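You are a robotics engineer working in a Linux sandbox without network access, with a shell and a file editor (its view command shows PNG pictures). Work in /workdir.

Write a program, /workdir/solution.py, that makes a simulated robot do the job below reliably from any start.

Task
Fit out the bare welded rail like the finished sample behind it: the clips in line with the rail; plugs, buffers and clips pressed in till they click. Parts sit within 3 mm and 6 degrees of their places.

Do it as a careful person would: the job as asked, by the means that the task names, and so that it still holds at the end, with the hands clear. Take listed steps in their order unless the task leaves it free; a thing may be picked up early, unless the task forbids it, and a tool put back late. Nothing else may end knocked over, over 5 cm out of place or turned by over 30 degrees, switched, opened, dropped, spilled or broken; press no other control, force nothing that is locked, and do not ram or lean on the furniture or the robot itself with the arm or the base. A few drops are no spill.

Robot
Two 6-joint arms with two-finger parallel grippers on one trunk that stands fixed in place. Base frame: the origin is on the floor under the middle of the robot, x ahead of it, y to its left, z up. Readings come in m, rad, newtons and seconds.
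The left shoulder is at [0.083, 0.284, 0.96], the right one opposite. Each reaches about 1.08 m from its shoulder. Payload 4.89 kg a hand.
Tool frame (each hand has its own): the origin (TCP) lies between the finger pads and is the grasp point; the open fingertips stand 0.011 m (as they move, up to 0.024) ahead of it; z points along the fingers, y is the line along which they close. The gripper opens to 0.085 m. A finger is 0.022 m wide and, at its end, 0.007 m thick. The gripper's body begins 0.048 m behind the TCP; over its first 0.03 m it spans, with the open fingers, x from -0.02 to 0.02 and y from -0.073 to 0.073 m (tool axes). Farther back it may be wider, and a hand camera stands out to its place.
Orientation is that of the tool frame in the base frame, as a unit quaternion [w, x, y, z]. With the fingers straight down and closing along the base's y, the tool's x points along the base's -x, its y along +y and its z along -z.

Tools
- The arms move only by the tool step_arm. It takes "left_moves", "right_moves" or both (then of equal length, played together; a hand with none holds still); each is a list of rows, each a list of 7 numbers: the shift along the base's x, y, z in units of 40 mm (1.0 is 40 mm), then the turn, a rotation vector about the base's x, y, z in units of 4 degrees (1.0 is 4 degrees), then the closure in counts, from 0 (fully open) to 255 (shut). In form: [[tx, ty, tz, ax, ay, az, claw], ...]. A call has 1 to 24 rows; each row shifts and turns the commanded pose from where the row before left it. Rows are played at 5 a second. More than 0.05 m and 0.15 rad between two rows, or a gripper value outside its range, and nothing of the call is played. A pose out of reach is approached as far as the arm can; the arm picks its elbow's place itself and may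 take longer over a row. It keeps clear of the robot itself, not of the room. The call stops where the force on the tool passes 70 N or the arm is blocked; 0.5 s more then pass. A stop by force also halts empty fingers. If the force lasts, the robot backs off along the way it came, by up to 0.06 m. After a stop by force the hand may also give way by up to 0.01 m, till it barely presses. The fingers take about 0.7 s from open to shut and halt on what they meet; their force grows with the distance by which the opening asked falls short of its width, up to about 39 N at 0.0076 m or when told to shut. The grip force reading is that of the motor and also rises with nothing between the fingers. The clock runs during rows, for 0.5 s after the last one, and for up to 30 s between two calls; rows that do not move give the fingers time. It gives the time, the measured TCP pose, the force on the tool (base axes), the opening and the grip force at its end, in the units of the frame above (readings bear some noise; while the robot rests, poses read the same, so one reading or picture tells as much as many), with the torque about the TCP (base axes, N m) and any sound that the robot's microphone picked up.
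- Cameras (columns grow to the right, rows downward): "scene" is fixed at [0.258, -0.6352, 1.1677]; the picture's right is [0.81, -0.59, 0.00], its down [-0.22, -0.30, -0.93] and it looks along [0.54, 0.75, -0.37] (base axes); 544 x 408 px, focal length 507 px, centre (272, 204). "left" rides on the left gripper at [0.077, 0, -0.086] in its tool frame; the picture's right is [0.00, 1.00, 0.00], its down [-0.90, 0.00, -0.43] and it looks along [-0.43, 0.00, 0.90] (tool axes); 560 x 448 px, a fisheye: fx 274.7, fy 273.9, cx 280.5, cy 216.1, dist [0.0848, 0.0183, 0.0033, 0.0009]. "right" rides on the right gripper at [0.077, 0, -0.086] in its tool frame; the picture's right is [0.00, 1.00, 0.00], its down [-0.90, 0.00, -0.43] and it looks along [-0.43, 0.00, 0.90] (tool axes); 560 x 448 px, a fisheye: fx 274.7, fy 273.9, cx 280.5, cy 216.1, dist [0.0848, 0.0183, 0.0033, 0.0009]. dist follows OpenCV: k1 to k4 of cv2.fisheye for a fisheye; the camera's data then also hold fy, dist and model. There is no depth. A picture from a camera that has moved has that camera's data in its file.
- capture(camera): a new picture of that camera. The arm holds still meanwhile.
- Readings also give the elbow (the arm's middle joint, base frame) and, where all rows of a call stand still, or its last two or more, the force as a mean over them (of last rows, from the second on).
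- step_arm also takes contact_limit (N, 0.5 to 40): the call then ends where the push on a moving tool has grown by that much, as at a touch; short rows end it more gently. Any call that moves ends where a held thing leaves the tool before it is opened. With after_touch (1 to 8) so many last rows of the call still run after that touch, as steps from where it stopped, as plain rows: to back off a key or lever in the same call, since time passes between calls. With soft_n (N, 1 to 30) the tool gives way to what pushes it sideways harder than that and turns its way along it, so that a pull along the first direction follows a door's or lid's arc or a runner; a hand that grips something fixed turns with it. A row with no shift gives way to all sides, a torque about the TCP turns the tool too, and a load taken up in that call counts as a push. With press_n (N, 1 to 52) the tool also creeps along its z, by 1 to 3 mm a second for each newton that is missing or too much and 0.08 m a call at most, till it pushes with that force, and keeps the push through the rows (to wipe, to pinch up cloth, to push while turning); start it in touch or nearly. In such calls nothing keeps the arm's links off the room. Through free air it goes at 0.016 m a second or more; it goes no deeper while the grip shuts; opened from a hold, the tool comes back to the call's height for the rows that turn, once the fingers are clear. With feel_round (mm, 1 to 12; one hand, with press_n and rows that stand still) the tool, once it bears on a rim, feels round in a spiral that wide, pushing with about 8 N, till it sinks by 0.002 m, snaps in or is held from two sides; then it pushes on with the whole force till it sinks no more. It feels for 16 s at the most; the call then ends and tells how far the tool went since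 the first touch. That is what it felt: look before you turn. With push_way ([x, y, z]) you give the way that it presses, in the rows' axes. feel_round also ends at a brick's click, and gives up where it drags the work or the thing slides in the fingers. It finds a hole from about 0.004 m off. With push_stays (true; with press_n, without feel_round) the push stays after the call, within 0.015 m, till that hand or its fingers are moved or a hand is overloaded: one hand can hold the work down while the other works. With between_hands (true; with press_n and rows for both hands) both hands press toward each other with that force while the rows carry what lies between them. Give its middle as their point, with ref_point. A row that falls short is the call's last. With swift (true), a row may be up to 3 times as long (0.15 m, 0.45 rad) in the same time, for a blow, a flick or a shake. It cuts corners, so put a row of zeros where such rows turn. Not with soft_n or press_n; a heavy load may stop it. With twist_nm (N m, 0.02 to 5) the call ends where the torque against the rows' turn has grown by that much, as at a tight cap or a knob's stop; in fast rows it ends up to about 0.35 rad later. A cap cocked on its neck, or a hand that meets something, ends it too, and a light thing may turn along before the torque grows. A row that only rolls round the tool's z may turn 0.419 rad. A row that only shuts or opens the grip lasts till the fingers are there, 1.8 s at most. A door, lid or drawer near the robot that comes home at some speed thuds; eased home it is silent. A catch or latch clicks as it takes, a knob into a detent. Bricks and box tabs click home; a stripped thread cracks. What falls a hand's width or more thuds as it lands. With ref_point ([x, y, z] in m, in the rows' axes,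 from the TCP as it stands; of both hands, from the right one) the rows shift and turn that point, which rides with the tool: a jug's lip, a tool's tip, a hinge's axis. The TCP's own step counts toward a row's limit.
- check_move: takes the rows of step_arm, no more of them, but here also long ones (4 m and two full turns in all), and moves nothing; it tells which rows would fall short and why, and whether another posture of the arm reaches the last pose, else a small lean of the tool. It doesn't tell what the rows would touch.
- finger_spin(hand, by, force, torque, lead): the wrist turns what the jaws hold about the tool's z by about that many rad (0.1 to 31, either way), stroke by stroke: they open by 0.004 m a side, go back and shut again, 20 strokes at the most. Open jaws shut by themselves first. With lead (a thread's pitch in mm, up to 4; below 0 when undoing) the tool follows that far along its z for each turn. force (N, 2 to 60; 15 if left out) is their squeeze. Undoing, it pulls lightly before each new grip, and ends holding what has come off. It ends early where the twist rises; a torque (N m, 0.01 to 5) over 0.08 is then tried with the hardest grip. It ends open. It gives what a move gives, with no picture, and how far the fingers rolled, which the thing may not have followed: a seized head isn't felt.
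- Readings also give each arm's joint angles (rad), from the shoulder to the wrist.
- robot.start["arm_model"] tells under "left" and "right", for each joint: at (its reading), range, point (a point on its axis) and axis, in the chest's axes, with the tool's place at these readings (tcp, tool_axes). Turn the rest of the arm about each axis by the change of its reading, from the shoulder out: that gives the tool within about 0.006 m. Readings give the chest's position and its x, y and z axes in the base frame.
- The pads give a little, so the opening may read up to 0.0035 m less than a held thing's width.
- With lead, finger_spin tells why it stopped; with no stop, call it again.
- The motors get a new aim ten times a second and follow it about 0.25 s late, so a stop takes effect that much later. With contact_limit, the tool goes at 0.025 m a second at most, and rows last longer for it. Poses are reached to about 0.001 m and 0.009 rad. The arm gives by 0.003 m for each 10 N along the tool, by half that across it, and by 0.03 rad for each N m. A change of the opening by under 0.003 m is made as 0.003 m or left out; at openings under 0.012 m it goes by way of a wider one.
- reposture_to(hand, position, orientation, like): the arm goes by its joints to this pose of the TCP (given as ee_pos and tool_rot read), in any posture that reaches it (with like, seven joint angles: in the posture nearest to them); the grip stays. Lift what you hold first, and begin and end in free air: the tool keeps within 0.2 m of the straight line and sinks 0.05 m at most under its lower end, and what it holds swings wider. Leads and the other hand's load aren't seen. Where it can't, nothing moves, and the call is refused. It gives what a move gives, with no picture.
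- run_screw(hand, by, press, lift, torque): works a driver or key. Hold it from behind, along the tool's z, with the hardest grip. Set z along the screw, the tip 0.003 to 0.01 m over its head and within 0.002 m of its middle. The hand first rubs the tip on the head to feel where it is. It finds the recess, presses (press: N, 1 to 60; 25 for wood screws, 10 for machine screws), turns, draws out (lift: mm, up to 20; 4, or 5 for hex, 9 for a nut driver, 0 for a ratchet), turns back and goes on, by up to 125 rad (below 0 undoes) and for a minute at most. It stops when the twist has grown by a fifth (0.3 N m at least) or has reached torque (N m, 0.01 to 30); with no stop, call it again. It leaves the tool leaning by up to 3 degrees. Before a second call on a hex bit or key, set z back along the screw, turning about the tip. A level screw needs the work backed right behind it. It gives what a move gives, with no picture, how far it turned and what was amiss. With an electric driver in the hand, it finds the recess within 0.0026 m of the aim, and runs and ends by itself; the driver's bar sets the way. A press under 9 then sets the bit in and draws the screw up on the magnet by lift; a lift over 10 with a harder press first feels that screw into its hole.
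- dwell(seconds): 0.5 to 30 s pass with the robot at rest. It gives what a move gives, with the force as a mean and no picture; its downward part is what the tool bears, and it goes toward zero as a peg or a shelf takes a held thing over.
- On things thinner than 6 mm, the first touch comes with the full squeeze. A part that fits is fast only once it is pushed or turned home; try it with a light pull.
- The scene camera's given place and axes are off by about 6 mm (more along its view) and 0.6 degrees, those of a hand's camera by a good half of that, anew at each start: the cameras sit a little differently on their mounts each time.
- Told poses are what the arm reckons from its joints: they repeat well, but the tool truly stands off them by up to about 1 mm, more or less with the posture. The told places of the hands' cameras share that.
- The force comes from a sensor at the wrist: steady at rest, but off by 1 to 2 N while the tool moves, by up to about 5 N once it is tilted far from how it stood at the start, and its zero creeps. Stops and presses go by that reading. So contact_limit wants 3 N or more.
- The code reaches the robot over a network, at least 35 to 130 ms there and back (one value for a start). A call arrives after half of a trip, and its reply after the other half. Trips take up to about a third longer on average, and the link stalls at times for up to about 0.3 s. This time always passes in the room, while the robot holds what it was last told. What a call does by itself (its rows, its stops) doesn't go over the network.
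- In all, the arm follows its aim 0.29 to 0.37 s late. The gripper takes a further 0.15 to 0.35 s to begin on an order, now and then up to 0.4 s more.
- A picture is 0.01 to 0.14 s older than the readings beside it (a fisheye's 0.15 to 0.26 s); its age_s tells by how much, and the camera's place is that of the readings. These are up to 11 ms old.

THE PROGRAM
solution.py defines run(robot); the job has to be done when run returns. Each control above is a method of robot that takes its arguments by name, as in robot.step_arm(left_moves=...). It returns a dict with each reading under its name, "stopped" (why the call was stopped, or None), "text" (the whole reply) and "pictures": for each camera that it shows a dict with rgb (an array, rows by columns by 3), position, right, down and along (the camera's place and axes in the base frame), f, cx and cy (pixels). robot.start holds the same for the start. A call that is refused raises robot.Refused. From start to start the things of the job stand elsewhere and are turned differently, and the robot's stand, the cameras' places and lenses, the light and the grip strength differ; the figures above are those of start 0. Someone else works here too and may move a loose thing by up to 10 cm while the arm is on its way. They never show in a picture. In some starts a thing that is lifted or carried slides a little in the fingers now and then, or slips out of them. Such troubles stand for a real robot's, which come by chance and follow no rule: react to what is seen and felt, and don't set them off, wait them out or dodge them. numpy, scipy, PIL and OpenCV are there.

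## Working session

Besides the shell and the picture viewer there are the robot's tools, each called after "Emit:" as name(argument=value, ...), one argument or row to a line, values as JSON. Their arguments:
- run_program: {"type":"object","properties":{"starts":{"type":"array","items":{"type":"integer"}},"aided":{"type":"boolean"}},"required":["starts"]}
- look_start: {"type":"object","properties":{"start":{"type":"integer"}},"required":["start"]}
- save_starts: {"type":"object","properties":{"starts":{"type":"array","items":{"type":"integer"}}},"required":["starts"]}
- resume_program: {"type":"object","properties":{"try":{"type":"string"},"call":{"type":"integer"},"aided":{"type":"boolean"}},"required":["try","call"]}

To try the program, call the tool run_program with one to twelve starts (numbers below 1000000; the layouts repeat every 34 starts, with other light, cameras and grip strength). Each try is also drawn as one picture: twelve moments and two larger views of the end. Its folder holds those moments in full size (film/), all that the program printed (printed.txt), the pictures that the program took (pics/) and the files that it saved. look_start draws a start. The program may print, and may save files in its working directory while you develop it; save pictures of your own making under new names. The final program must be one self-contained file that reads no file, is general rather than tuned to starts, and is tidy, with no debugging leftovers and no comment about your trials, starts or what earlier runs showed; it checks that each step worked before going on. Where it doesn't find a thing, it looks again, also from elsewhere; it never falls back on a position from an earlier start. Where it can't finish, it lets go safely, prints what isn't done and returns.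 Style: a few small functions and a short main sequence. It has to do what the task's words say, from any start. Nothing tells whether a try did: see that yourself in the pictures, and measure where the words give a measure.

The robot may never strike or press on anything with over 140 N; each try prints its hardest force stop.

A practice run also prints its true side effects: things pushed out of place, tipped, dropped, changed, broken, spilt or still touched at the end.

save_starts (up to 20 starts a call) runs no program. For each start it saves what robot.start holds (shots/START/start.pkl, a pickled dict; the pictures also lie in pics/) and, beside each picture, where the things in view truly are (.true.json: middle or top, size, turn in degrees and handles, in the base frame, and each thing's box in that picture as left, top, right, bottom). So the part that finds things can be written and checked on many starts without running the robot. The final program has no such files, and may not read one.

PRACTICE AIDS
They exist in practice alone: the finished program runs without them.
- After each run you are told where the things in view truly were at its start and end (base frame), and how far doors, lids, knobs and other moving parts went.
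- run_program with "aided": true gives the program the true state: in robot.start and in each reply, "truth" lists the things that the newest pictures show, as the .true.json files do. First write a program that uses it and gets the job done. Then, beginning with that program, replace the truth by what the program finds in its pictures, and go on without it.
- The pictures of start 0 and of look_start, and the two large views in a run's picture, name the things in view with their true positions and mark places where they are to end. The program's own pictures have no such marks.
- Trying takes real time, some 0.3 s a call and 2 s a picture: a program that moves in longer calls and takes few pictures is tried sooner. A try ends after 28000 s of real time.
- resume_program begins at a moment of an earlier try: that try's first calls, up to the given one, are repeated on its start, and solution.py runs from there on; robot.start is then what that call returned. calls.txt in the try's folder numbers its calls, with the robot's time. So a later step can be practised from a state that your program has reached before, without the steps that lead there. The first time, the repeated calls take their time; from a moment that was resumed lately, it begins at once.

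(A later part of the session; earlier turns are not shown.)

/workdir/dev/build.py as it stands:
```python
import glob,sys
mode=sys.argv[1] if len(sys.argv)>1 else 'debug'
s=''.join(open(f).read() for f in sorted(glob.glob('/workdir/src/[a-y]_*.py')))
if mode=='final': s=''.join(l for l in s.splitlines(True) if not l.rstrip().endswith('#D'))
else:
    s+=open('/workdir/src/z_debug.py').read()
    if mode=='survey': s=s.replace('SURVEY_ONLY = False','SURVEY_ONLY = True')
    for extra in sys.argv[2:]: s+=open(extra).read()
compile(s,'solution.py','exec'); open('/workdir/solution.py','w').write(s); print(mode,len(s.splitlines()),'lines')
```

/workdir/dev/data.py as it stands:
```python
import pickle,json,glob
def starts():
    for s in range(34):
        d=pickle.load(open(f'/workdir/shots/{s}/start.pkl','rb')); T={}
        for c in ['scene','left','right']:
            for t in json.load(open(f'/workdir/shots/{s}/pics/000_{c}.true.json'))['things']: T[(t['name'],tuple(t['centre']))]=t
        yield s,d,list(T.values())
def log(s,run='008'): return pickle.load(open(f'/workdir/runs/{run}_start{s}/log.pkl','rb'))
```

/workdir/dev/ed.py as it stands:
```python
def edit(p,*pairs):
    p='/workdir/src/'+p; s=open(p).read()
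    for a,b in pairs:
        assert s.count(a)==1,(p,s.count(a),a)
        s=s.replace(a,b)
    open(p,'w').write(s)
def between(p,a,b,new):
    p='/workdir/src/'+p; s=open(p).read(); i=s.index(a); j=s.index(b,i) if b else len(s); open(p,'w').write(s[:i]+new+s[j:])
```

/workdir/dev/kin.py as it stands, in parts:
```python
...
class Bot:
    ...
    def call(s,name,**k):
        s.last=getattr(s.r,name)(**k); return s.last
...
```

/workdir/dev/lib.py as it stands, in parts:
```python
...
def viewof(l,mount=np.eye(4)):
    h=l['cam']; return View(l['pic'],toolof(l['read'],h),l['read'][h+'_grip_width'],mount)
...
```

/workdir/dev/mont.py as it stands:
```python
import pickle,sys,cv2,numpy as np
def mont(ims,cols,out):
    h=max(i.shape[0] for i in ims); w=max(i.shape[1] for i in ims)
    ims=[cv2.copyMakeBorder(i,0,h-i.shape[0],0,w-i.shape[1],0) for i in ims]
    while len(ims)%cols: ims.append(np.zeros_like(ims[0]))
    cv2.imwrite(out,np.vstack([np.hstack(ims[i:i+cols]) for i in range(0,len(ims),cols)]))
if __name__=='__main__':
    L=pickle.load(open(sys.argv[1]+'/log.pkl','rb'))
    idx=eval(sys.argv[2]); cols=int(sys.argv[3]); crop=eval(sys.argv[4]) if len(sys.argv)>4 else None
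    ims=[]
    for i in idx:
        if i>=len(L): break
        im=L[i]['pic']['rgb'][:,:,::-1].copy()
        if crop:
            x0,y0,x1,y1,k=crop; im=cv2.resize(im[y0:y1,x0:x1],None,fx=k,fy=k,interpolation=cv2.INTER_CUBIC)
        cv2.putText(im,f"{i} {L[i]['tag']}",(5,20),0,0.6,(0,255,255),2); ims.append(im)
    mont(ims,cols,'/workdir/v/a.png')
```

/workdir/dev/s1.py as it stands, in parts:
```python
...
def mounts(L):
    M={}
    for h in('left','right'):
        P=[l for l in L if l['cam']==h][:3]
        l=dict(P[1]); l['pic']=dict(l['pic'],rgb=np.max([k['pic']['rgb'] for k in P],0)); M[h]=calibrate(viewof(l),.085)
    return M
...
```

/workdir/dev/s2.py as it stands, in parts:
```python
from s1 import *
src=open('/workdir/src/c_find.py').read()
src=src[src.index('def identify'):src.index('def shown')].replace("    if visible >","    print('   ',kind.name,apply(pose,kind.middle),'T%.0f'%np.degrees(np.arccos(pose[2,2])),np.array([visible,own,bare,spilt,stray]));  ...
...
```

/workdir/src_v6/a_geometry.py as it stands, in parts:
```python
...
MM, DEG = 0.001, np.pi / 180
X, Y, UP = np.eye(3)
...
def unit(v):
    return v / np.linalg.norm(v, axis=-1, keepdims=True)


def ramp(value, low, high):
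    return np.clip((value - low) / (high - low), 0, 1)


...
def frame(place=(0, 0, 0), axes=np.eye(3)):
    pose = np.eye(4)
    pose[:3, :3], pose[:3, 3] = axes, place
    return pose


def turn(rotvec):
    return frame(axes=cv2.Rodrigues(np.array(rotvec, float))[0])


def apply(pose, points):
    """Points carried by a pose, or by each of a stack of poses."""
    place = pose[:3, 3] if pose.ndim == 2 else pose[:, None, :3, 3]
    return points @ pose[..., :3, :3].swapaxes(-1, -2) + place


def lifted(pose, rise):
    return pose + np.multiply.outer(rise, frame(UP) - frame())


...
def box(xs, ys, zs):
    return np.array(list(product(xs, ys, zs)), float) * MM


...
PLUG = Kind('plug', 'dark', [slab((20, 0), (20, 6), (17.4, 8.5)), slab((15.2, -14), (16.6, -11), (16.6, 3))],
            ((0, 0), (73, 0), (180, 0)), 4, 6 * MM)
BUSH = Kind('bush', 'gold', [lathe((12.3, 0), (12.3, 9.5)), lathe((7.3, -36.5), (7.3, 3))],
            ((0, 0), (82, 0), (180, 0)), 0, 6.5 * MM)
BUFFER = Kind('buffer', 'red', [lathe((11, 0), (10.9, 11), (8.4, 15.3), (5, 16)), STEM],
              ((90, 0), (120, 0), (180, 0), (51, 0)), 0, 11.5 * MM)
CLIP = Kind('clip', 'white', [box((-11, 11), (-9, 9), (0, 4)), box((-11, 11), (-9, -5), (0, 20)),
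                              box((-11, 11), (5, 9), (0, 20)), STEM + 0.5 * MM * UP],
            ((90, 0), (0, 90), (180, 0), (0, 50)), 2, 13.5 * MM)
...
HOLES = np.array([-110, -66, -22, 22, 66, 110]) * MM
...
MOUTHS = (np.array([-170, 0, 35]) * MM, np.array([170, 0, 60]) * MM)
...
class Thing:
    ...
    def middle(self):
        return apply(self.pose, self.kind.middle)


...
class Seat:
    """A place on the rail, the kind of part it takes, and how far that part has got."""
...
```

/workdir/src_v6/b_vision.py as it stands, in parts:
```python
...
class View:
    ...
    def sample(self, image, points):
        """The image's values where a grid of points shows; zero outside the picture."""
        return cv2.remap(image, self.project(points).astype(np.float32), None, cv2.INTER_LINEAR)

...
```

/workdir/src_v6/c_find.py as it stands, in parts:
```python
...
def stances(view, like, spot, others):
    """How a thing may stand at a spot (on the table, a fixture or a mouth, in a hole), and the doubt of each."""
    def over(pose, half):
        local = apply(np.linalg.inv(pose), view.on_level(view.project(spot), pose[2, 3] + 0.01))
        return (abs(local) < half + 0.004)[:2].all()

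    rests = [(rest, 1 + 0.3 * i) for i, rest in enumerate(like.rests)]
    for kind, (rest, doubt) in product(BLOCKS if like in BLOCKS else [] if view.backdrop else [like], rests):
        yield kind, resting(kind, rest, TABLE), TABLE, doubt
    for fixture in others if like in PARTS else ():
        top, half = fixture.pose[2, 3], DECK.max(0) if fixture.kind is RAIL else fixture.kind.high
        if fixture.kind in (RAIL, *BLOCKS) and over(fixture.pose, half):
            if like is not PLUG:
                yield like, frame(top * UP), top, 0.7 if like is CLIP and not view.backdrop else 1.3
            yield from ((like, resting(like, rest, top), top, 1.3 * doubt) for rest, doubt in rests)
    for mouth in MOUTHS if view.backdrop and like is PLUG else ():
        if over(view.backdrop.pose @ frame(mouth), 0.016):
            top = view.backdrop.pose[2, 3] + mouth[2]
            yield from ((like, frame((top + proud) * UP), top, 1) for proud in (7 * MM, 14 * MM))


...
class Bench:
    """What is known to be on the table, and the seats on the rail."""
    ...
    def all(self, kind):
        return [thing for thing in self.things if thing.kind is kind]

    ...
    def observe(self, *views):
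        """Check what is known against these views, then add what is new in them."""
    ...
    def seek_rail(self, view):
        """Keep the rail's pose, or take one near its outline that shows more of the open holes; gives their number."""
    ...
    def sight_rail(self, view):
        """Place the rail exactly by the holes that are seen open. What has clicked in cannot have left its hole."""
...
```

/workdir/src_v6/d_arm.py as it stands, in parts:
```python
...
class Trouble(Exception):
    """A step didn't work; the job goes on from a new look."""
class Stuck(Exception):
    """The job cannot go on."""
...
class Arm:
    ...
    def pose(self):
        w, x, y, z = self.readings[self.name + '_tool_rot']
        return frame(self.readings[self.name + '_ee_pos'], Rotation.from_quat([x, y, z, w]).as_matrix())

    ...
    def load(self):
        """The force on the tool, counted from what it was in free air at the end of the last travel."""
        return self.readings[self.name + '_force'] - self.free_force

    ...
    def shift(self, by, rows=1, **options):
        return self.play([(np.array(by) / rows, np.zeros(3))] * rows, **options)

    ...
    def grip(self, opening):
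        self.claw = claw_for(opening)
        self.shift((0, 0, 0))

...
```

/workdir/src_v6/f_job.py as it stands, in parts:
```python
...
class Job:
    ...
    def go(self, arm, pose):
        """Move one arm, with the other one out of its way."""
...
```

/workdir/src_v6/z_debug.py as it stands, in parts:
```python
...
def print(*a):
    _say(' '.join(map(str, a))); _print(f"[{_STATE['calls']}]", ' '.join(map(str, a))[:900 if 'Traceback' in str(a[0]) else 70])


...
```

```bash
cd /workdir/dev; python3 - <<'EOF'
from ed import *
edit('c_find.py',("for proud in (7 * MM, 14 * MM))","for proud in (MM, 7 * MM, 14 * MM))"))
EOF
cat > r1.py <<'EOF'
# r1.py RUN done-seats call...: what a fresh bench makes of single later pictures
from lib import *
from s1 import mounts
import copy as cp
def note(*a,**k): pass
import lib; lib.note=note
def bench_of(run):
    L=pickle.load(open(f'/workdir/runs/{run}/log.pkl','rb')); M=mounts(L); P=[l for l in L if l['cam'] and l['tag']!='start']
    V=lambda l:viewof(l,M[l['cam']])
    b=Bench(); b.views=[V(P[i]) for i in (0,2,1,3)]; b.observe(*b.views); v=V(P[4]); b.observe(v); b.seek_rail(v); b.sight_rail(v)
    b.seats=[Seat(PLUG,m) for m in MOUTHS]+[Seat(k,HOLES[i]*X,i) for i,k in enumerate([CLIP,BUSH,BUFFER,CLIP,BUFFER,BUSH])]
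    return b,{int(l['tag']):l for l in P},V
if __name__=='__main__':
    b,P,V=bench_of(sys.argv[1]); keep=[t for t in b.things if t.kind is not PLUG]
    for c in map(int,sys.argv[3:]):
        b.things=list(keep)
        for i,s in enumerate(b.seats): s.filled=s.done=str(i) in sys.argv[2]
        l=P[min(P,key=lambda t:abs(t-c))]; v=V(l); b.sight_rail(v); b.observe(v)
        print(l['tag'],[int(s.filled) for s in b.seats[:2]],[(t.middle()*1000).round() for t in b.all(PLUG)],[k['centre'] for k in l['truth'] if k['name']=='tube plug'])
EOF
export OMP_NUM_THREADS=1 OPENBLAS_NUM_THREADS=1
python3 r1.py 024_start99 1 161 164 167 171 177 179 182 186 192 & python3 r1.py 024_start99 x 46 48 50 53 83 87 90 93 > /tmp/o2; wait; cat /tmp/o2
```

```text
161 [0, 1] [] [[0.993, -0.002, 0.814], [0.653, 0.013, 0.838]]
164 [0, 1] [] [[0.993, -0.002, 0.814], [0.653, 0.013, 0.838]]
167 [1, 1] [] [[0.993, -0.002, 0.814], [0.653, 0.013, 0.838]]
171 [0, 1] [] [[0.993, -0.002, 0.814], [0.653, 0.013, 0.838]]
177 [0, 1] [] [[0.993, -0.002, 0.814], [0.653, 0.013, 0.838]]
179 [0, 1] [] [[0.993, -0.002, 0.814], [0.653, 0.013, 0.838]]
182 [0, 1] [array([994.,  -3., 819.])] [[0.993, -0.002, 0.814], [0.653, 0.013, 0.838]]
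186 [0, 1] [] [[0.993, -0.002, 0.814], [0.653, 0.013, 0.838]]
192 [1, 1] [] [[0.993, -0.002, 0.814], [0.653, 0.013, 0.838]]
49 [0, 1] [] [[0.865, -0.088, 0.751], [0.654, 0.013, 0.839]]
49 [0, 1] [] [[0.865, -0.088, 0.751], [0.654, 0.013, 0.839]]
49 [0, 1] [] [[0.865, -0.088, 0.751], [0.654, 0.013, 0.839]]
53 [0, 0] [array([652.,  12., 844.])] [[0.865, -0.088, 0.751], [0.654, 0.013, 0.839]]
83 [0, 1] [] [[0.865, -0.088, 0.751], [0.654, 0.013, 0.839]]
87 [0, 0] [array([865., -87., 751.])] [[0.865, -0.088, 0.751], [0.654, 0.013, 0.839]]
90 [0, 0] [array([866., -89., 751.])] [[0.865, -0.088, 0.751], [0.654, 0.013, 0.839]]
93 [0, 0] [array([652.,  13., 844.])] [[0.865, -0.088, 0.751], [0.654, 0.013, 0.839]]
```

```bash
cd /workdir/dev; python3 - <<'EOF'
from ed import *
edit('c_find.py',("for proud in (MM, 7 * MM, 14 * MM))","for proud in (3 * MM, 14 * MM))"))
EOF
export OMP_NUM_THREADS=1 OPENBLAS_NUM_THREADS=1
python3 r1.py 024_start99 1 161 164 167 171 177 179 182 186 192 & python3 r1.py 024_start99 x 49 53 83 87 90 93 > /tmp/o2; wait; cat /tmp/o2; cd ..; grep -v -E "sighted|peck|gripped|lifted|held" runs/024_start68/trace.txt | cut -c1-150 | sed -n 8,75p
```

```text
161 [0, 1] [] [[0.993, -0.002, 0.814], [0.653, 0.013, 0.838]]
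164 [0, 1] [] [[0.993, -0.002, 0.814], [0.653, 0.013, 0.838]]
167 [1, 1] [] [[0.993, -0.002, 0.814], [0.653, 0.013, 0.838]]
171 [0, 1] [] [[0.993, -0.002, 0.814], [0.653, 0.013, 0.838]]
177 [0, 1] [] [[0.993, -0.002, 0.814], [0.653, 0.013, 0.838]]
179 [0, 1] [] [[0.993, -0.002, 0.814], [0.653, 0.013, 0.838]]
182 [1, 1] [] [[0.993, -0.002, 0.814], [0.653, 0.013, 0.838]]
186 [0, 1] [] [[0.993, -0.002, 0.814], [0.653, 0.013, 0.838]]
192 [0, 1] [] [[0.993, -0.002, 0.814], [0.653, 0.013, 0.838]]
49 [0, 1] [] [[0.865, -0.088, 0.751], [0.654, 0.013, 0.839]]
53 [0, 1] [] [[0.865, -0.088, 0.751], [0.654, 0.013, 0.839]]
83 [0, 1] [] [[0.865, -0.088, 0.751], [0.654, 0.013, 0.839]]
87 [0, 0] [array([865., -87., 751.])] [[0.865, -0.088, 0.751], [0.654, 0.013, 0.839]]
90 [0, 0] [array([866., -89., 751.])] [[0.865, -0.088, 0.751], [0.654, 0.013, 0.839]]
93 [0, 1] [] [[0.865, -0.088, 0.751], [0.654, 0.013, 0.839]]
Trouble: test drop plug
[68 158s] hover plug [958.9 -78.6 817.6] tilt 0 x 10 err [-3.1 -3.6  3.6] y-169 t0
[68 158s] move right cost 9.1 pick az 8 lean 35 -> None [840.   0.] az 8 lean 35 short 0.0
[82 186s] hover plug [843.6  -1.1 751.2] tilt 0 x 11 err [ 0.6 -2.1  0.2] y-169 t0
[82 186s] move right cost 0.4 pick az 11 lean 37 -> [-170.    0.   35.] [961.2 -75.1] az 11 lean 37 short 0.0
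[129 247s] pressed [-1.9 -0.9 40.7] click True
[138 264s] hover clip [805.8 239.  763. ] tilt 0 x 113 err [-0.2  0.   0. ] y-66 t0
[138 264s] move left cost 0.2 pick az 23 lean 24 -> [22.  0.  0.] [927.1 109.5] az 11 lean 24 short 0.0
DROP clip path
Trouble: the left arm did not arrive: test drop
[156 317s] hover clip [785.3 284.5 763. ] tilt 0 x 113 err [-0.7 -0.5  0. ] y-66 t0
[156 317s] move left cost 0.2 pick az 23 lean 24 -> [22.  0.  0.] [925.7 111.3] az 11 lean 24 short 0.0
DROP clip hover
Trouble: test drop clip
[194 421s] pressed [ 0.2  0.8 21.5] click True
Trouble: the clip is no longer where it was
[221 530s] hover buffer [753.3 114.9 751. ] tilt 90 x -177 err [ 0.3 -1.1  0. ] y93 t90
[221 530s] move left cost 2.4 pick az -267 lean 12 -> None [840. 400.] az 90 lean 12 short 0.0
[235 564s] hover buffer [845.5 403.  751. ] tilt 90 x -180 err [0.5 0.  0. ] y0 t90
[235 564s] move left cost 1.1 pick az -270 lean -37 -> [66.  0.  0.] [917.1 153.7] az -4 lean 53 short 5.0
[266 613s] touch left az -4 lean 24 height 1.7
[270 617s] pressed [-3.2 -0.5 24.8] click True
[274 626s] hover buffer [771.9  38.9 751. ] tilt 90 x -36 err [-0.1 -0.1  0. ] y-125 t90
[274 626s] move left cost 2.5 pick az 54 lean -0 -> None [ 680. -160.] az -90 lean -0 short 0.0
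[290 673s] hover buffer [ 687.2 -158.3  751. ] tilt 90 x -180 err [ 1.2 -1.3  0. ] y0 t90
[290 673s] move right cost 1.2 pick az -270 lean -37 -> [-22.  -0.  -0.] [934.5  67.8] az 56 lean 53 short 5.0
[321 726s] touch left az -19 lean 37 height 3.2
[324 729s] pressed [-1.8  0.4 18. ] click True
[328 735s] hover bush [722.2 162.1 763. ] tilt 0 x -0 err [-0.8  0.1  0. ] y-54 t0
[328 735s] move left cost 0.4 pick az -15 lean 37 -> [-66.  -0.  -0.] [944.6  24.7] az -34 lean 37 short 0.0
DROP bush path
Trouble: the left arm did not arrive: test drop
[358 829s] hover clip [875.1 187.5 749. ] tilt 90 x -78 err [ 4.1  1.5 -6. ] y-79 t0
[358 829s] move left cost 9.1 pick az -165 lean -13 -> None [680. 120.] az -57 lean -13 short 0.0
Trouble: the clip is no longer where it was
[381 901s] hover clip [685.7 110.6 749. ] tilt 90 x 29 err [ 0.7 -2.4 -6. ] y29 t0
[384 912s] hover clip [682.7 116.  755. ] tilt 180 x 28 err [-2.3  3.   0. ] y29 t0
[387 924s] hover clip [685.8 110.5 749. ] tilt 90 x 29 err [ 0.8 -2.5 -6. ] y29 t0
[387 924s] move left cost 2.9 pick az -61 lean -37 -> [-110.   -0.   -0.] [952.3 -19. ] az 11 lean 53 short 3.6
Trouble: the clip does not go into its hole
[558 1149s] hover clip [688.  106.4 755. ] tilt 180 x 28 err [ 3.  -5.6  0. ] y29 t0
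[558 1149s] move left cost 4.4 pick az -242 lean -53 -> None [ 680. -160.] az -60 lean 37 short 7.0
Trouble: missed the clip
[572 1174s] hover clip [712.2 185.3 751.6] tilt 50 x -45 err [ 0.2 -0.7 -0.4] y-45 t50
[572 1174s] move left cost 3.4 pick az -45 lean -12 -> [-110.   -0.   -0.] [953.  -18.4] az -79 lean 38 short 1.0
DROP clip near
Trouble: the left arm did not arrive: test drop
Trouble: the clip is no longer where it was
Trouble: the clip is no longer where it was
Trouble: the bush is no longer where it was
Trouble: the clip is no longer where it was
Trouble: the clip is no longer where it was
Trouble: the clip is no longer where it was
[701 1572s] pressed [-0.5 -0.2 28.3] click True
[710 1589s] hover bush [775.2 138.1 763. ] tilt 0 x 1 err [0.2 0.1 0. ] y-60 t0
[710 1589s] move left cost 0.4 pick az -14 lean 12 -> [110.   0.   0.] [909.  196.9] az -79 lean 12 short 0.0
[731 1621s] hover bush [ 881.8 -151.4  763. ] tilt 0 x 3 err [-0.2 -0.4  0. ] y-55 t0
[731 1621s] move left cost 0.7 pick az -42 lean 45 -> [-66.  -0.  -0.] [943.8  24.7] az -49 lean 45 short 0.0
[757 1682s] touch left az -19 lean 37 height -1.1
The rail is fitted out like the sample.
END t=1693 cpu=394
```

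```bash
cd /workdir; cat > dev/x_plug.py <<'EOF'


_ins, _jstep, _seen = Job.insert, Job.step, []


def _insert(self, move):
    if move.kind is PLUG and move.seat not in _seen:
        _seen.append(move.seat)
        arm, seated = move.arm, move.goal @ np.linalg.inv(move.hold)
        g = np.random.default_rng(int(arm.pose()[0, 3] * 1e5))
        off = np.r_[g.normal(0, 0.002, 2), 0]
        self.go(arm, frame(off) @ lifted(seated, 0.014 + g.uniform(0.005, 0.04)))
        arm.grip(move.width + 0.012); arm.shift((0, 0, 0), 2); arm.grip(0)
        raise Trouble(f'test drop plug {off * 1000}')
    _ins(self, move)


def _job_step(self):
    if self.bench.seats and all(s.done for s in self.bench.seats[:2]):
        raise Stuck('plugs done')
    return _jstep(self)


Job.insert, Job.step = _insert, _job_step
EOF
python3 dev/build.py debug dev/x_plug.py
```

```text
debug 1545 lines
```

Emit:
run_program(
  starts=[99,68,72,82,90],
  aided=true,
)

```text
start 99: the program ran to its end; ended at 811 s after 378 calls; force stops 0; side effects: tr plug1 on the floor; picture: runs/025_start99/film.png
truly, at the start (base frame, m): welded rail middle [0.824, 0.006, 0.79], turned 177.0 degrees; collar bush middle [0.658, -0.212, 0.763], turned 143.0 degrees; collar bush middle [0.881, -0.175, 0.763], turned 138.0 degrees; tube plug middle [0.865, -0.088, 0.751], turned -171.0 degrees; rubber buffer middle [0.607, 0.257, 0.751], turned -50.0 degrees; cable clip middle [0.827, 0.168, 0.749], turned -21.0 degrees; tube plug middle [0.693, -0.311, 0.751], turned -5.0 degrees; rubber buffer middle [0.901, 0.139, 0.751], turned 21.0 degrees; cable clip middle [0.811, 0.102, 0.749], turned 115.0 degrees; bush block middle [0.7, -0.1, 0.761], turned -90.0 degrees; clip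 block middle [0.7, 0.2, 0.749], turned -90.0 degrees
truly, at the end (base frame, m): 
[24] Trouble: test drop plug [ 1.  -0.4  0. ]
[376] Giving up: the search found nothing more
[378] Not done: plug
[378] END t=811 cpu=102

start 68: the program ran to its end; ended at 370 s after 192 calls; force stops 0; side effects: none; picture: runs/025_start68/film.png
truly, at the start (base frame, m): welded rail middle [0.93, 0.092, 0.79], turned 101.0 degrees; collar bush middle [0.882, -0.151, 0.763], turned -55.0 degrees; collar bush middle [0.723, 0.162, 0.763], turned -54.0 degrees; tube plug middle [0.721, -0.323, 0.751], turned -160.0 degrees; rubber buffer middle [0.772, 0.039, 0.751], turned -125.0 degrees; cable clip middle [0.786, 0.285, 0.763], turned -66.0 degrees; tube plug middle [0.757, -0.192, 0.751], turned 114.0 degrees; rubber buffer middle [0.753, 0.116, 0.751], turned 93.0 degrees; cable clip middle [0.806, 0.239, 0.763], turned -66.0 degrees; clip block middle [0.776, 0.308, 0.749], turned -66.0 degrees; bush block middle [0.75, -0.05, 0.761], turned -90.0 degrees
truly, at the end (base frame, m): welded rail middle [0.929, 0.096, 0.79], turned 101.0 degrees; collar bush middle [0.882, -0.151, 0.763], turned -55.0 degrees; collar bush middle [0.723, 0.162, 0.763], turned -54.0 degrees; tube plug middle [0.96, -0.071, 0.813], turned -169.0 degrees; rubber buffer middle [0.772, 0.039, 0.751], turned -125.0 degrees; cable clip middle [0.786, 0.285, 0.763], turned -66.0 degrees; tube plug middle [0.898, 0.263, 0.838], turned 101.0 degrees; rubber buffer middle [0.753, 0.116, 0.751], turned 93.0 degrees; cable clip middle [0.806, 0.239, 0.763], turned -66.0 degrees
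[27] Trouble: test drop plug [ 1.4 -2.5  0. ]
[49] Trouble: the plug has not gone home
[114] Trouble: test drop plug [-3.2  1.2  0. ]
[190] Giving up: plugs done
[192] Not done: clip, bush, buffer, clip, buffer, bush
[192] END t=370 cpu=81

start 72: the program ran to its end; ended at 557 s after 251 calls; force stops 0; side effects: none; picture: runs/025_start72/film.png
truly, at the start (base frame, m): welded rail middle [0.855, 0.011, 0.79], turned -91.0 degrees; collar bush middle [0.706, 0.231, 0.763], turned -42.0 degrees; collar bush middle [0.705, 0.178, 0.763], turned -145.0 degrees; tube plug middle [0.746, -0.176, 0.751], turned 23.0 degrees; rubber buffer middle [0.708, 0.41, 0.751], turned 38.0 degrees; cable clip middle [0.817, 0.303, 0.763], turned -75.0 degrees; tube plug middle [0.643, -0.168, 0.751], turned 172.0 degrees; rubber buffer middle [0.626, -0.073, 0.751], turned 74.0 degrees; cable clip middle [0.767, 0.196, 0.749], turned 63.0 degrees; bush block middle [0.7, -0.05, 0.761], turned -90.0 degrees; clip block middle [0.811, 0.327, 0.749], turned -75.0 degrees
truly, at the end (base frame, m): welded rail middle [0.869, -0.004, 0.79], turned -93.0 degrees; collar bush middle [0.706, 0.231, 0.763], turned -42.0 degrees; collar bush middle [0.705, 0.178, 0.763], turned -145.0 degrees; tube plug middle [0.861, -0.174, 0.838], turned -3.0 degrees; rubber buffer middle [0.708, 0.41, 0.751], turned 38.0 degrees; cable clip middle [0.817, 0.303, 0.763], turned -75.0 degrees; tube plug middle [0.877, 0.166, 0.813], turned 177.0 degrees; rubber buffer middle [0.626, -0.073, 0.751], turned 74.0 degrees; cable clip middle [0.767, 0.196, 0.749], turned 63.0 degrees
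[26] Trouble: the right arm did not arrive: stopped in row 11 (right hand):
[54] Trouble: the plug has not gone home
[78] Trouble: the plug has not gone home
[92] Trouble: missed the plug
[124] Trouble: the plug has not gone home
[147] Trouble: the plug has not gone home
[183] Trouble: test drop plug [2. 0. 0.]
[213] Trouble: missed the plug
[250] Giving up: plugs done
[251] Not done: clip, bush, buffer, clip, buffer, bush
[251] END t=557 cpu=131

start 82: the program ran to its end; ended at 836 s after 257 calls; force stops 1, the hardest at 70 N; side effects: none; picture: runs/025_start82/film.png
truly, at the start (base frame, m): welded rail middle [0.939, -0.022, 0.79], turned -95.0 degrees; collar bush middle [0.857, -0.007, 0.763], turned 129.0 degrees; collar bush middle [0.824, -0.293, 0.763], turned -135.0 degrees; tube plug middle [0.839, -0.182, 0.751], turned -134.0 degrees; rubber buffer middle [0.786, 0.283, 0.751], turned 11.0 degrees; cable clip middle [0.755, 0.1, 0.763], turned -91.0 degrees; tube plug middle [0.77, -0.416, 0.751], turned 65.0 degrees; rubber buffer middle [0.788, 0.033, 0.754], turned 18.0 degrees; cable clip middle [0.859, -0.112, 0.749], turned 59.0 degrees; clip block middle [0.755, 0.125, 0.749], turned -91.0 degrees; bush block middle [0.75, -0.15, 0.761], turned -90.0 degrees
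truly, at the end (base frame, m): welded rail middle [0.897, 0.084, 0.775], turned -92.0 degrees; collar bush middle [0.857, -0.007, 0.763], turned 129.0 degrees; collar bush middle [0.824, -0.293, 0.763], turned -135.0 degrees; tube plug middle [0.906, -0.138, 0.758], turned -143.0 degrees; rubber buffer middle [0.786, 0.283, 0.751], turned 11.0 degrees; cable clip middle [0.755, 0.1, 0.763], turned -91.0 degrees; tube plug middle [0.77, -0.416, 0.751], turned 65.0 degrees; rubber buffer middle [0.788, 0.033, 0.754], turned 18.0 degrees; cable clip middle [0.857, -0.112, 0.749], turned 61.0 degrees
[27] Trouble: test drop plug [ 1.  -1.5  0. ]
[48] Trouble: missed the plug
[78] Trouble: the plug has not gone home
[103] Trouble: the plug has not gone home
[123] Trouble: the right arm did not arrive: None
[133] Trouble: the rail is not where it was seen
[139] Trouble: the rail is not where it was seen
[147] Trouble: the rail is not where it was seen
[155] Trouble: the rail is not where it was seen
[168] Trouble: the rail is not where it was seen
[170] Trouble: the rail is not where it was seen
[178] Trouble: the rail is not where it was seen
[186] Trouble: the rail is not where it was seen
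[194] Trouble: the rail is not where it was seen
[202] Trouble: the rail is not where it was seen
[210] Trouble: the rail is not where it was seen
[223] Trouble: the rail is not where it was seen
[229] Trouble: the rail is not where it was seen
[236] Trouble: the rail is not where it was seen
[244] Trouble: the rail is not where it was seen
[251] Trouble: the rail is not where it was seen
[256] Giving up: too much has gone wrong
[257] Not done: plug, plug, clip, bush, buffer, clip, buffer, bush
[257] END t=836 cpu=310

start 90: the program ran to its end; ended at 402 s after 213 calls; force stops 0; side effects: none; picture: runs/025_start90/film.png
truly, at the start (base frame, m): welded rail middle [0.855, 0.061, 0.79], turned 96.0 degrees; collar bush middle [1.024, 0.006, 0.763], turned -62.0 degrees; collar bush middle [0.676, -0.064, 0.763], turned 31.0 degrees; tube plug middle [0.713, -0.179, 0.751], turned 161.0 degrees; rubber buffer middle [0.749, 0.415, 0.751], turned 67.0 degrees; cable clip middle [0.75, 0.225, 0.763], turned -90.0 degrees; tube plug middle [0.755, -0.336, 0.751], turned 177.0 degrees; rubber buffer middle [0.914, 0.361, 0.751], turned 175.0 degrees; cable clip middle [0.75, 0.175, 0.763], turned -90.0 degrees; clip block middle [0.75, 0.25, 0.749], turned -90.0 degrees; bush block middle [0.75, -0.05, 0.761], turned -90.0 degrees
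truly, at the end (base frame, m): welded rail middle [0.853, 0.064, 0.79], turned 95.0 degrees; collar bush middle [1.024, 0.006, 0.763], turned -62.0 degrees; collar bush middle [0.676, -0.064, 0.763], turned 31.0 degrees; tube plug middle [0.837, 0.233, 0.838], turned -85.0 degrees; rubber buffer middle [0.749, 0.415, 0.751], turned 67.0 degrees; cable clip middle [0.75, 0.225, 0.763], turned -90.0 degrees; tube plug middle [0.869, -0.105, 0.813], turned -175.0 degrees; rubber buffer middle [0.914, 0.361, 0.751], turned 175.0 degrees; cable clip middle [0.75, 0.175, 0.763], turned -90.0 degrees
[29] Trouble: test drop plug [-3.7 -0.2  0. ]
[52] Trouble: the plug has not gone home
[72] Trouble: the plug has not gone home
[94] Trouble: the plug has not gone home
[116] Trouble: the plug has not gone home
[147] Trouble: the right arm did not arrive: stopped in row 5 (right hand): 
[212] Giving up: plugs done
[213] Not done: clip, bush, buffer, clip, buffer, bush
[213] END t=402 cpu=67
```

```bash
cd /workdir; cp final_v5.py solution.py; for s in 82 90 68 72; do echo == $s; grep -v -E "sighted|lifted|held|surveyed|peck|rail is not" runs/025_start$s/trace.txt | cut -c1-130 | sed -n 3,24p; done; cd dev; python3 - <<'EOF'
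import pickle
for s in (82,90,68,72):
    L=pickle.load(open(f'/workdir/runs/025_start{s}/log.pkl','rb')); last=None; print('\n',s,end=' ')
    for l in L:
        if l['cam'] and l['tag']!='start':
            t=[(k['centre'],k['yaw'],k['tilt']) for k in l['truth'] or [] if k['name']=='tube plug' and k['centre'][2]>0.76]
            if t and t!=last: print(l['tag'],*t,end='; '); last=t
EOF
```

```text
== 82
[22 50s] gripped w 40.0 off [ 0.6 -0.3  0.3] f [ 0.4 -0.2  0.1]
Trouble: test drop plug [ 1.  -1.5  0. ]
[42 116s] hover plug [ 921.9 -178.4  853.1] tilt 0 x -3 err [-4.1  2.6  4.1] y176 t22
[42 116s] move right cost 8.6 pick az 0 lean 17 -> None [ 880. -360.] az 0 lean 17 short 0.0
[48 130s] STOP/HEARD stopped in row 1 (right hand): the force on the tool passed its limit at 70 N (the readings are from after th
[48 130s] gripped w 0.0 off [ 1.1 -3.7 12. ] f [-0.5  0.9  2.5]
Trouble: missed the plug
[66 187s] touch right az -3 lean 37 height 10.6
[75 197s] pressed [ 0.9 -1.  52.8] click False
Trouble: the plug has not gone home
[92 241s] touch right az 86 lean 45 height 9.6
[100 250s] pressed [ 0.8  0.8 55.9] click False
Trouble: the plug has not gone home
[113 283s] hover plug [ 927.9 -168.1  841.4] tilt 0 x -2 err [-4.1  0.9 -3.6] y176 t22
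[115 293s] hover plug [ 931.7 -166.9  841.4] tilt 0 x -0 err [-0.3  2.1 -3.6] y176 t22
[115 293s] move right cost 9.8 pick az -22 lean 23 -> None [760. -40.] az -22 lean 23 short 0.0
[121 308s] gripped w 19.2 off [-0.4 -0.2 20. ] f [-9.  -4.6 29.3]
Trouble: the right arm did not arrive: None
Giving up: too much has gone wrong
Not done: plug, plug, clip, bush, buffer, clip, buffer, bush
END t=836 cpu=310
== 90
[23 59s] gripped w 39.9 off [-0.4 -0.7  0.5] f [0.1 0.8 0.2]
Trouble: test drop plug [-3.7 -0.2  0. ]
[41 98s] touch left az 6 lean -0 height 10.3
[49 107s] pressed [-3.3  0.3 57. ] click False
Trouble: the plug has not gone home
[61 130s] touch left az -84 lean -0 height 10.9
[69 139s] pressed [-1.6  0.  56.5] click False
Trouble: the plug has not gone home
[83 163s] touch left az -84 lean 24 height 10.2
[91 172s] pressed [-0.7 -0.6 57. ] click False
Trouble: the plug has not gone home
[105 212s] touch left az 6 lean 24 height 9.5
[113 220s] pressed [-2.2  1.6 54.1] click False
Trouble: the plug has not gone home
[124 248s] hover plug [839.7 234.4 840.2] tilt 0 x 3 err [ 1.7 -0.6 -4.8] y-174 t22
[124 248s] move left cost 8.8 pick az 90 lean -1 -> None [840. 400.] az 87 lean -1 short 0.0
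[130 262s] gripped w 42.0 off [0.3 1.2 1.9] f [0.5 2.7 3.9]
[139 280s] hover plug [ 754.7 -337.2  751.2] tilt 0 x 88 err [-0.3 -1.2  0.2] y177 t0
[139 280s] move right cost 0.1 pick az -2 lean 12 -> [-170.    0.   35.] [ 871.8 -105.4] az 6 lean 12 short 0.0
[145 291s] gripped w 39.9 off [ 0.4  0.3 -0.1] f [ 0.8 -0.8  0.4]
[156 314s] hover plug [833.7 399.2 751.2] tilt 0 x -2 err [-0.3 -0.8  0.2] y178 t0
[156 314s] move left cost 0.2 pick az -2 lean -0 -> [170.   0.  60.] [837.  232.9] az -264 lean -0 short 0.0
== 68
[21 59s] gripped w 40.0 off [-0.1  0.1 -0. ] f [ 0.1 -0.4  0.6]
Trouble: test drop plug [ 1.4 -2.5  0. ]
[38 96s] touch left az -79 lean 24 height 11.3
[46 105s] pressed [-3.3 -0.9 55.3] click False
Trouble: the plug has not gone home
[59 149s] hover plug [898.8 265.6 839.6] tilt 0 x 105 err [ 0.8  1.6 -5.4] y101 t22
[59 149s] move left cost 8.4 pick az 15 lean 5 -> None [840. 400.] az 15 lean 5 short 0.0
[65 168s] gripped w 41.3 off [-0.2  0.4  0.4] f [-0.4  0.5  2.3]
[73 179s] hover plug [841.5 393.7 751.2] tilt 0 x 15 err [ 0.5 -0.3  0.2] y105 t0
[73 179s] move left cost 0.1 pick az 15 lean 12 -> [170.   0.  60.] [897.8 262.7] az 11 lean 12 short 0.0
[79 188s] gripped w 40.0 off [ 0.  -0.2  0.2] f [-0.8  0.2 -0.2]
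[95 208s] pressed [ 2.4  1.6 42. ] click True
[103 222s] hover plug [ 721.1 -324.6  751.2] tilt 0 x 110 err [ 0.1 -1.6  0.2] y-160 t0
[103 222s] move right cost 0.4 pick az 20 lean 37 -> [-170.    0.   35.] [961.4 -71.4] az 11 lean 37 short 0.0
[109 234s] gripped w 40.0 off [ 0.2 -0.2 -0.1] f [0.5 0.1 0.2]
Trouble: test drop plug [-3.2  1.2  0. ]
[124 272s] hover plug [958.2 -77.2 824.7] tilt 0 x 12 err [-2.8 -4.2 -1.3] y-163 t25
[124 272s] move right cost 9.1 pick az 15 lean 35 -> None [840.   0.] az 15 lean 35 short 0.0
[130 287s] gripped w 41.3 off [-0.7  0.8 -0.6] f [-0.1  0.3 -0.3]
[138 298s] hover plug [841.4   5.8 751.2] tilt 0 x 18 err [ 0.4 -2.2  0.2] y-162 t0
[138 298s] move right cost 0.8 pick az 18 lean 24 -> [-170.    0.   35.] [960.3 -71. ] az 11 lean 24 short 0.0
[144 309s] gripped w 40.0 off [ 0.4 -0.6 -0.1] f [-0.2  0.5  0.4]
== 72
[24 63s] gripped w 39.9 off [0.1 0.5 0.5] f [ 0.5 -0.5 -0.8]
[43 122s] touch right az -93 lean -0 height 10.2
[51 131s] pressed [-2.6  0.2 56. ] click False
Trouble: the plug has not gone home
[67 167s] touch right az -3 lean 12 height 9.2
[75 175s] pressed [-4.2 -0.9 54. ] click False
Trouble: the plug has not gone home
[86 204s] hover plug [ 846.2 -175.4  851.4] tilt 0 x -7 err [ 2.2 -2.4  6.4] y177 t22
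[86 204s] move right cost 8.4 pick az 82 lean -1 -> None [640.  40.] az 82 lean -1 short 0.0
[92 223s] gripped w 0.0 off [ 1.8  0.5 13.3] f [ 5.4  1.7 13.5]
Trouble: missed the plug
[113 288s] touch right az 87 lean 24 height 11.0
[121 296s] pressed [-1.8  0.7 56.1] click False
Trouble: the plug has not gone home
[136 325s] touch right az -93 lean -24 height 10.7
[144 334s] pressed [-3.9  1.1 56.2] click False
Trouble: the plug has not gone home
[157 372s] hover plug [ 860.1 -173.5  839.8] tilt 0 x 86 err [-0.9  0.5 -5.2] y177 t22
[157 372s] move right cost 9.0 pick az -8 lean 35 -> None [760.  40.] az -3 lean 35 short 0.0
[163 386s] gripped w 40.8 off [-0.9  1.   0.5] f [0.2 2.4 0.8]
[172 408s] hover plug [762.5  40.5 751.2] tilt 0 x -5 err [-0.5  0.5  0.2] y176 t0
[172 408s] move left cost 0.1 pick az -5 lean 12 -> [-170.    0.   35.] [877.4 165.3] az -3 lean 12 short 0.0

 82 31 ([0.926, -0.181, 0.849], 176.0, 22); 52 ([0.932, -0.169, 0.845], 176.0, 22); 
 90 33 ([0.838, 0.23, 0.845], -174.0, 22); 76 ([0.837, 0.23, 0.845], -174.0, 23); 98 ([0.838, 0.235, 0.845], -174.0, 22); 165 ([0.837, 0.234, 0.904], -85.0, 0); 185 ([0.837, 0.234, 0.838], -84.0, 0); 194 ([0.837, 0.234, 0.838], -84.0, 0) ([0.87, -0.106, 0.882], -175.0, 1); 
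 68 31 ([0.897, 0.26, 0.845], 101.0, 22); 53 ([0.898, 0.264, 0.845], 101.0, 22); 82 ([0.898, 0.262, 0.906], 101.0, 0); 103 ([0.898, 0.263, 0.838], 101.0, 0); 119 ([0.961, -0.073, 0.826], -163.0, 25) ([0.898, 0.263, 0.838], 101.0, 0); 138 ([0.898, 0.263, 0.838], 101.0, 0); 147 ([0.96, -0.07, 0.88], -169.0, 1) ([0.898, 0.263, 0.838], 101.0, 0); 
 72 30 ([0.846, -0.172, 0.845], 177.0, 22); 82 ([0.844, -0.173, 0.845], 177.0, 22); 96 ([0.861, -0.174, 0.845], 177.0, 22); 187 ([0.879, 0.166, 0.814], 177.0, 0); 207 ([0.877, 0.166, 0.813], 177.0, 0); 234 ([0.86, -0.173, 0.907], -3.0, 1) ([0.877, 0.166, 0.813], 177.0, 0); 
```

```bash
cd /workdir/dev; cat > m2.py <<'EOF'
from lib import *
from s1 import mounts
from multiprocessing import Pool
def one(d):
    L=pickle.load(open(d+'/log.pkl','rb')); M=mounts(L); out=[]
    P=[l for l in L if l['cam'] and l['tag']!='start' and l['truth']]
    for l in P[4:44:2]:
        r=[k for k in l['truth'] if k['name']=='welded rail']
        if not r or abs(r[0]['centre'][2]-.79)>.002: continue
        rail=frame([*r[0]['centre'][:2],.78])@turn(np.radians(r[0]['yaw'])*UP); v=viewof(l,M[l['cam']])
        for m in MOUTHS:
            pose=rail@frame(m); top=apply(pose,box(range(-9,10,3),range(-9,10,3),[4]))[None]
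            if v.sample(v.clear,top).min()<.9: continue
            ds=[np.array(k['centre'])-pose[:3,3] for k in l['truth'] if k['name']=='tube plug']
            st='on' if any(np.linalg.norm(x)<.02 for x in ds) else 'held' if any(np.linalg.norm(x)<.12 and x[2]>0 for x in ds) else 'open'
            ray=unit(pose[:3,3]-v.place)
            out.append((d[-11:],l['tag'],st,np.linalg.norm(pose[:3,3]-v.place),np.degrees(np.arccos(-ray[2])),
                        v.sample(ramp(-v.tones[...,2],.4,.65)*(1-v.masks['green']),top).mean(),v.sample(v.masks['dark'],top).mean(),np.median(v.sample(v.tones[...,2],top))))
    return out
if __name__=='__main__':
    D=sorted(glob.glob('/workdir/runs/02[45]_*')+glob.glob('/workdir/runs/01[5679]_*'))
    D=[d for d in D if glob.glob(d+'/log.pkl')]
    R=sum(Pool(2).map(one,D),[]); pickle.dump(R,open('/tmp/m2.pkl','wb'))
    for st in('on','open'):
        A=np.array([r[3:] for r in R if r[2]==st]); print(st,len(A))
        for j,n in ((2,'dim'),(3,'dark'),(4,'light')): print('  ',n,np.percentile(A[:,j],[0,1,5,25,50,75,95,99,100]))
EOF
export OMP_NUM_THREADS=1 OPENBLAS_NUM_THREADS=1; time python3 m2.py
```

```text
on 215
   dim [0.04 0.19 0.64 1.   1.   1.   1.   1.   1.  ]
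   dark [0.66 0.85 0.99 1.   1.   1.   1.   1.   1.  ]
   light [-1.91 -1.63 -1.29 -1.02 -0.9  -0.79 -0.58 -0.44 -0.4 ]
open 108
   dim [0.   0.   0.   0.2  0.56 0.82 0.9  0.99 1.  ]
   dark [0.   0.   0.01 0.51 0.89 0.99 1.   1.   1.  ]
   light [-0.96 -0.93 -0.83 -0.7  -0.54 -0.35  0.02  0.21  0.29]
real	0m45.919s
user	1m12.376s
sys	0m4.690s
```

```bash
cd /workdir/dev; cat > m3.py <<'EOF'
from lib import *
from s1 import mounts
from multiprocessing import Pool
G=np.dstack([*np.mgrid[-30:31,-30:31][::-1]*MM,np.zeros((61,61))])
def one(d):
    L=pickle.load(open(d+'/log.pkl','rb')); M=mounts(L); out=[]
    P=[l for l in L if l['cam'] and l['tag']!='start' and l['truth']]
    b=Bench(); V=lambda l:viewof(l,M[l['cam']]); b.views=[V(P[i]) for i in (0,2,1,3)]
    for l in P[4:34]:
        r=[k for k in l['truth'] if k['name']=='welded rail']
        if not r or abs(r[0]['centre'][2]-.79)>.002: continue
        rail=frame([*r[0]['centre'][:2],.78])@turn(np.radians(r[0]['yaw'])*UP); v=V(l)
        for m in MOUTHS:
            pose=rail@frame(m)
            if v.sample(v.clear,apply(pose,G[10:-10,10:-10])).min()<.9: continue
            ds=[(np.array(k['centre'])-pose[:3,3],k['tilt']) for k in l['truth'] if k['name']=='tube plug']
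            on=[t for x,t in ds if np.linalg.norm(x)<.02]
            st=('cock' if on[0]>8 else 'on') if on else 'held' if any(np.linalg.norm(x)<.12 and x[2]>0 for x,_ in ds) else 'open'
            ray=unit(pose[:3,3]-v.place)
            out.append(dict(run=d[-11:],tag=l['tag'],st=st,d=np.linalg.norm(pose[:3,3]-v.place),slant=np.degrees(np.arccos(-ray[2])),
                 rgb=v.sample(v.rgb,apply(pose,G)),light=v.sample(v.tones[...,2].copy(),apply(pose,G)),light4=v.sample(v.tones[...,2].copy(),apply(pose,G+.004*UP))))
    return out
if __name__=='__main__':
    D=sorted(glob.glob('/workdir/runs/02[45]_*')+glob.glob('/workdir/runs/01[5679]_*'))
    D=[d for d in D if glob.glob(d+'/log.pkl')]
    R=sum(Pool(2).map(one,D),[]); pickle.dump(R,open('/tmp/m3.pkl','wb'))
    rows=[]; rng=np.random.default_rng(0)
    for st in('open','open','on','cock','cock'):
        S=[r for r in R if r['st']==st and r['d']<.35]; print(st,len(S))
        rows.append(np.hstack([cv2.resize(S[i]['rgb'][...,::-1].astype(np.uint8),(92,92)) for i in rng.choice(len(S),12,False)]))
    cv2.imwrite('../v/a.png',np.vstack(rows))
EOF
export OMP_NUM_THREADS=1 OPENBLAS_NUM_THREADS=1; time python3 m3.py
```

```text
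open 125
open 125
on 192
cock 55
cock 55
real	1m9.339s
user	1m57.500s
sys	0m4.570s
```

View /workdir/v/a.png

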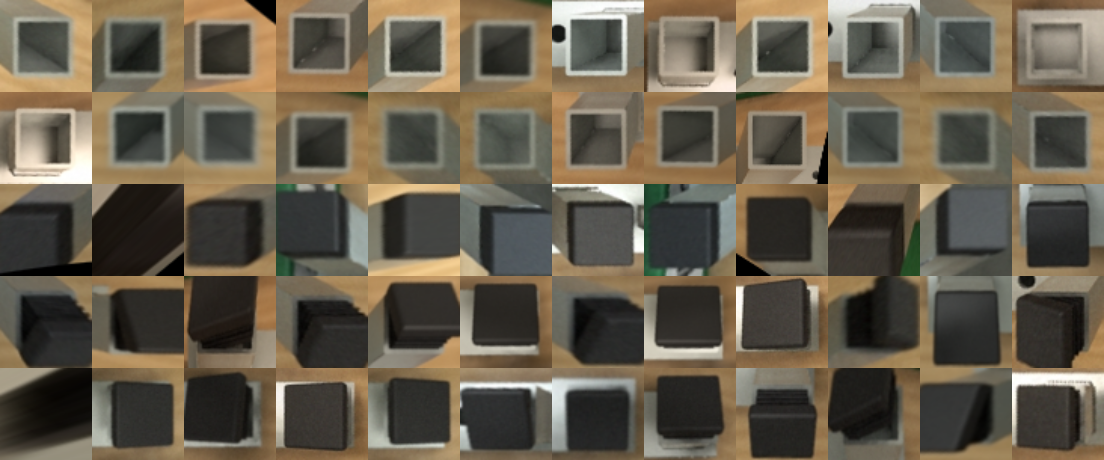

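```bash
cd /workdir/dev; cat > m4.py <<'EOF'
from lib import *
R=pickle.load(open('/tmp/m3.pkl','rb'))
def win(r,key,n,lo,hi): return cv2.blur(ramp(-r[key],lo,hi).astype(np.float32),(n,n))[20:-20,20:-20].max()
def area(r,key,t):
    d=(r[key]<-t).astype(np.uint8); n,lab=cv2.connectedComponents(d,connectivity=4); return (lab==lab[30,30]).sum()*d[30,30]
F={f'win {k} {n} {lo}':(lambda r,k=k,n=n,lo=lo:win(r,k,n,lo,lo+.15)) for k in('light','light4') for n in(37,39) for lo in(.3,.4,.5)}
F.update({f'area {t}':(lambda r,t=t:area(r,'light',t)) for t in(.4,.5,.6)})
for lim in(.36,1):
  print('within',lim)
  for name,f in F.items():
    v={st:np.array([f(r) for r in R if r['st']==st and r['d']<lim and r['slant']<65]) for st in('open','on','cock')}
    t=v['open'].max(); print(f"{name:20s} open n{len(v['open'])} {np.percentile(v['open'],[90,98,100])} on {np.percentile(v['on'],[5,25,50])} {(v['on']>t).mean():.2f} cock {np.percentile(v['cock'],[5,25,50])} {(v['cock']>t).mean():.2f}")
EOF
python3 m4.py
```

```text
within 0.36
win light 37 0.3     open n119 [0.74 0.92 0.94] on [0.98 1.   1.  ] 0.97 cock [1. 1. 1.] 1.00
win light 37 0.4     open n119 [0.7  0.89 0.91] on [0.63 1.   1.  ] 0.91 cock [1. 1. 1.] 1.00
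win light 37 0.5     open n119 [0.6  0.71 0.8 ] on [0.36 1.   1.  ] 0.86 cock [0.99 1.   1.  ] 1.00
win light 39 0.3     open n119 [0.72 0.9  0.92] on [0.97 1.   1.  ] 0.97 cock [1. 1. 1.] 1.00
win light 39 0.4     open n119 [0.63 0.87 0.89] on [0.63 1.   1.  ] 0.91 cock [0.99 1.   1.  ] 1.00
win light 39 0.5     open n119 [0.54 0.68 0.78] on [0.35 0.98 1.  ] 0.86 cock [0.97 0.99 1.  ] 1.00
win light4 37 0.3    open n119 [0.74 0.92 0.93] on [0.98 1.   1.  ] 0.97 cock [1. 1. 1.] 1.00
win light4 37 0.4    open n119 [0.66 0.88 0.89] on [0.63 1.   1.  ] 0.91 cock [1. 1. 1.] 1.00
win light4 37 0.5    open n119 [0.57 0.69 0.79] on [0.35 0.99 1.  ] 0.86 cock [0.98 1.   1.  ] 1.00
win light4 39 0.3    open n119 [0.7  0.9  0.91] on [0.96 1.   1.  ] 0.97 cock [0.99 1.   1.  ] 1.00
win light4 39 0.4    open n119 [0.6  0.85 0.87] on [0.63 1.   1.  ] 0.91 cock [0.99 1.   1.  ] 1.00
win light4 39 0.5    open n119 [0.52 0.67 0.76] on [0.34 0.97 1.  ] 0.86 cock [0.97 0.99 1.  ] 1.00
area 0.4             open n119 [1014.2  2126.52 2226.  ] on [1624.25 1877.5  2071.5 ] 0.30 cock [1744.1 1826.  1994. ] 0.15
area 0.5             open n119 [ 933.2  1780.56 1965.  ] on [   0.  1739.  1947.5] 0.47 cock [1693.6 1764.  1921.5] 0.44
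area 0.6             open n119 [ 800.8  944.4 1374. ] on [   0.   1672.75 1875.  ] 0.85 cock [1630.65 1730.5  1853.  ] 1.00
within 1
win light 37 0.3     open n121 [0.74 0.92 0.94] on [0.98 1.   1.  ] 0.97 cock [1. 1. 1.] 1.00
win light 37 0.4     open n121 [0.69 0.89 0.91] on [0.64 1.   1.  ] 0.91 cock [1. 1. 1.] 1.00
win light 37 0.5     open n121 [0.6  0.71 0.8 ] on [0.36 1.   1.  ] 0.86 cock [0.99 1.   1.  ] 1.00
win light 39 0.3     open n121 [0.72 0.9  0.92] on [0.97 1.   1.  ] 0.97 cock [1. 1. 1.] 1.00
win light 39 0.4     open n121 [0.62 0.87 0.89] on [0.63 1.   1.  ] 0.91 cock [0.99 1.   1.  ] 1.00
win light 39 0.5     open n121 [0.54 0.68 0.78] on [0.35 0.98 1.  ] 0.86 cock [0.97 0.99 1.  ] 1.00
win light4 37 0.3    open n121 [0.74 0.92 0.93] on [0.98 1.   1.  ] 0.97 cock [1. 1. 1.] 1.00
win light4 37 0.4    open n121 [0.65 0.88 0.89] on [0.64 1.   1.  ] 0.91 cock [1. 1. 1.] 1.00
win light4 37 0.5    open n121 [0.57 0.69 0.79] on [0.35 0.99 1.  ] 0.86 cock [0.98 1.   1.  ] 1.00
win light4 39 0.3    open n121 [0.7  0.9  0.91] on [0.96 1.   1.  ] 0.97 cock [0.99 1.   1.  ] 1.00
win light4 39 0.4    open n121 [0.59 0.85 0.87] on [0.63 1.   1.  ] 0.91 cock [0.99 1.   1.  ] 1.00
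win light4 39 0.5    open n121 [0.52 0.67 0.76] on [0.34 0.97 1.  ] 0.86 cock [0.97 0.99 1.  ] 1.00
area 0.4             open n121 [1013.  2123.8 2226. ] on [1627.25 1882.25 2068.5 ] 0.29 cock [1744.1 1826.  1994. ] 0.15
area 0.5             open n121 [ 926.  1778.4 1965. ] on [   0.   1747.25 1942.5 ] 0.47 cock [1693.6 1764.  1921.5] 0.44
area 0.6             open n121 [ 800.  944. 1374.] on [   0.  1682.  1864.5] 0.86 cock [1630.65 1730.5  1853.  ] 1.00
```

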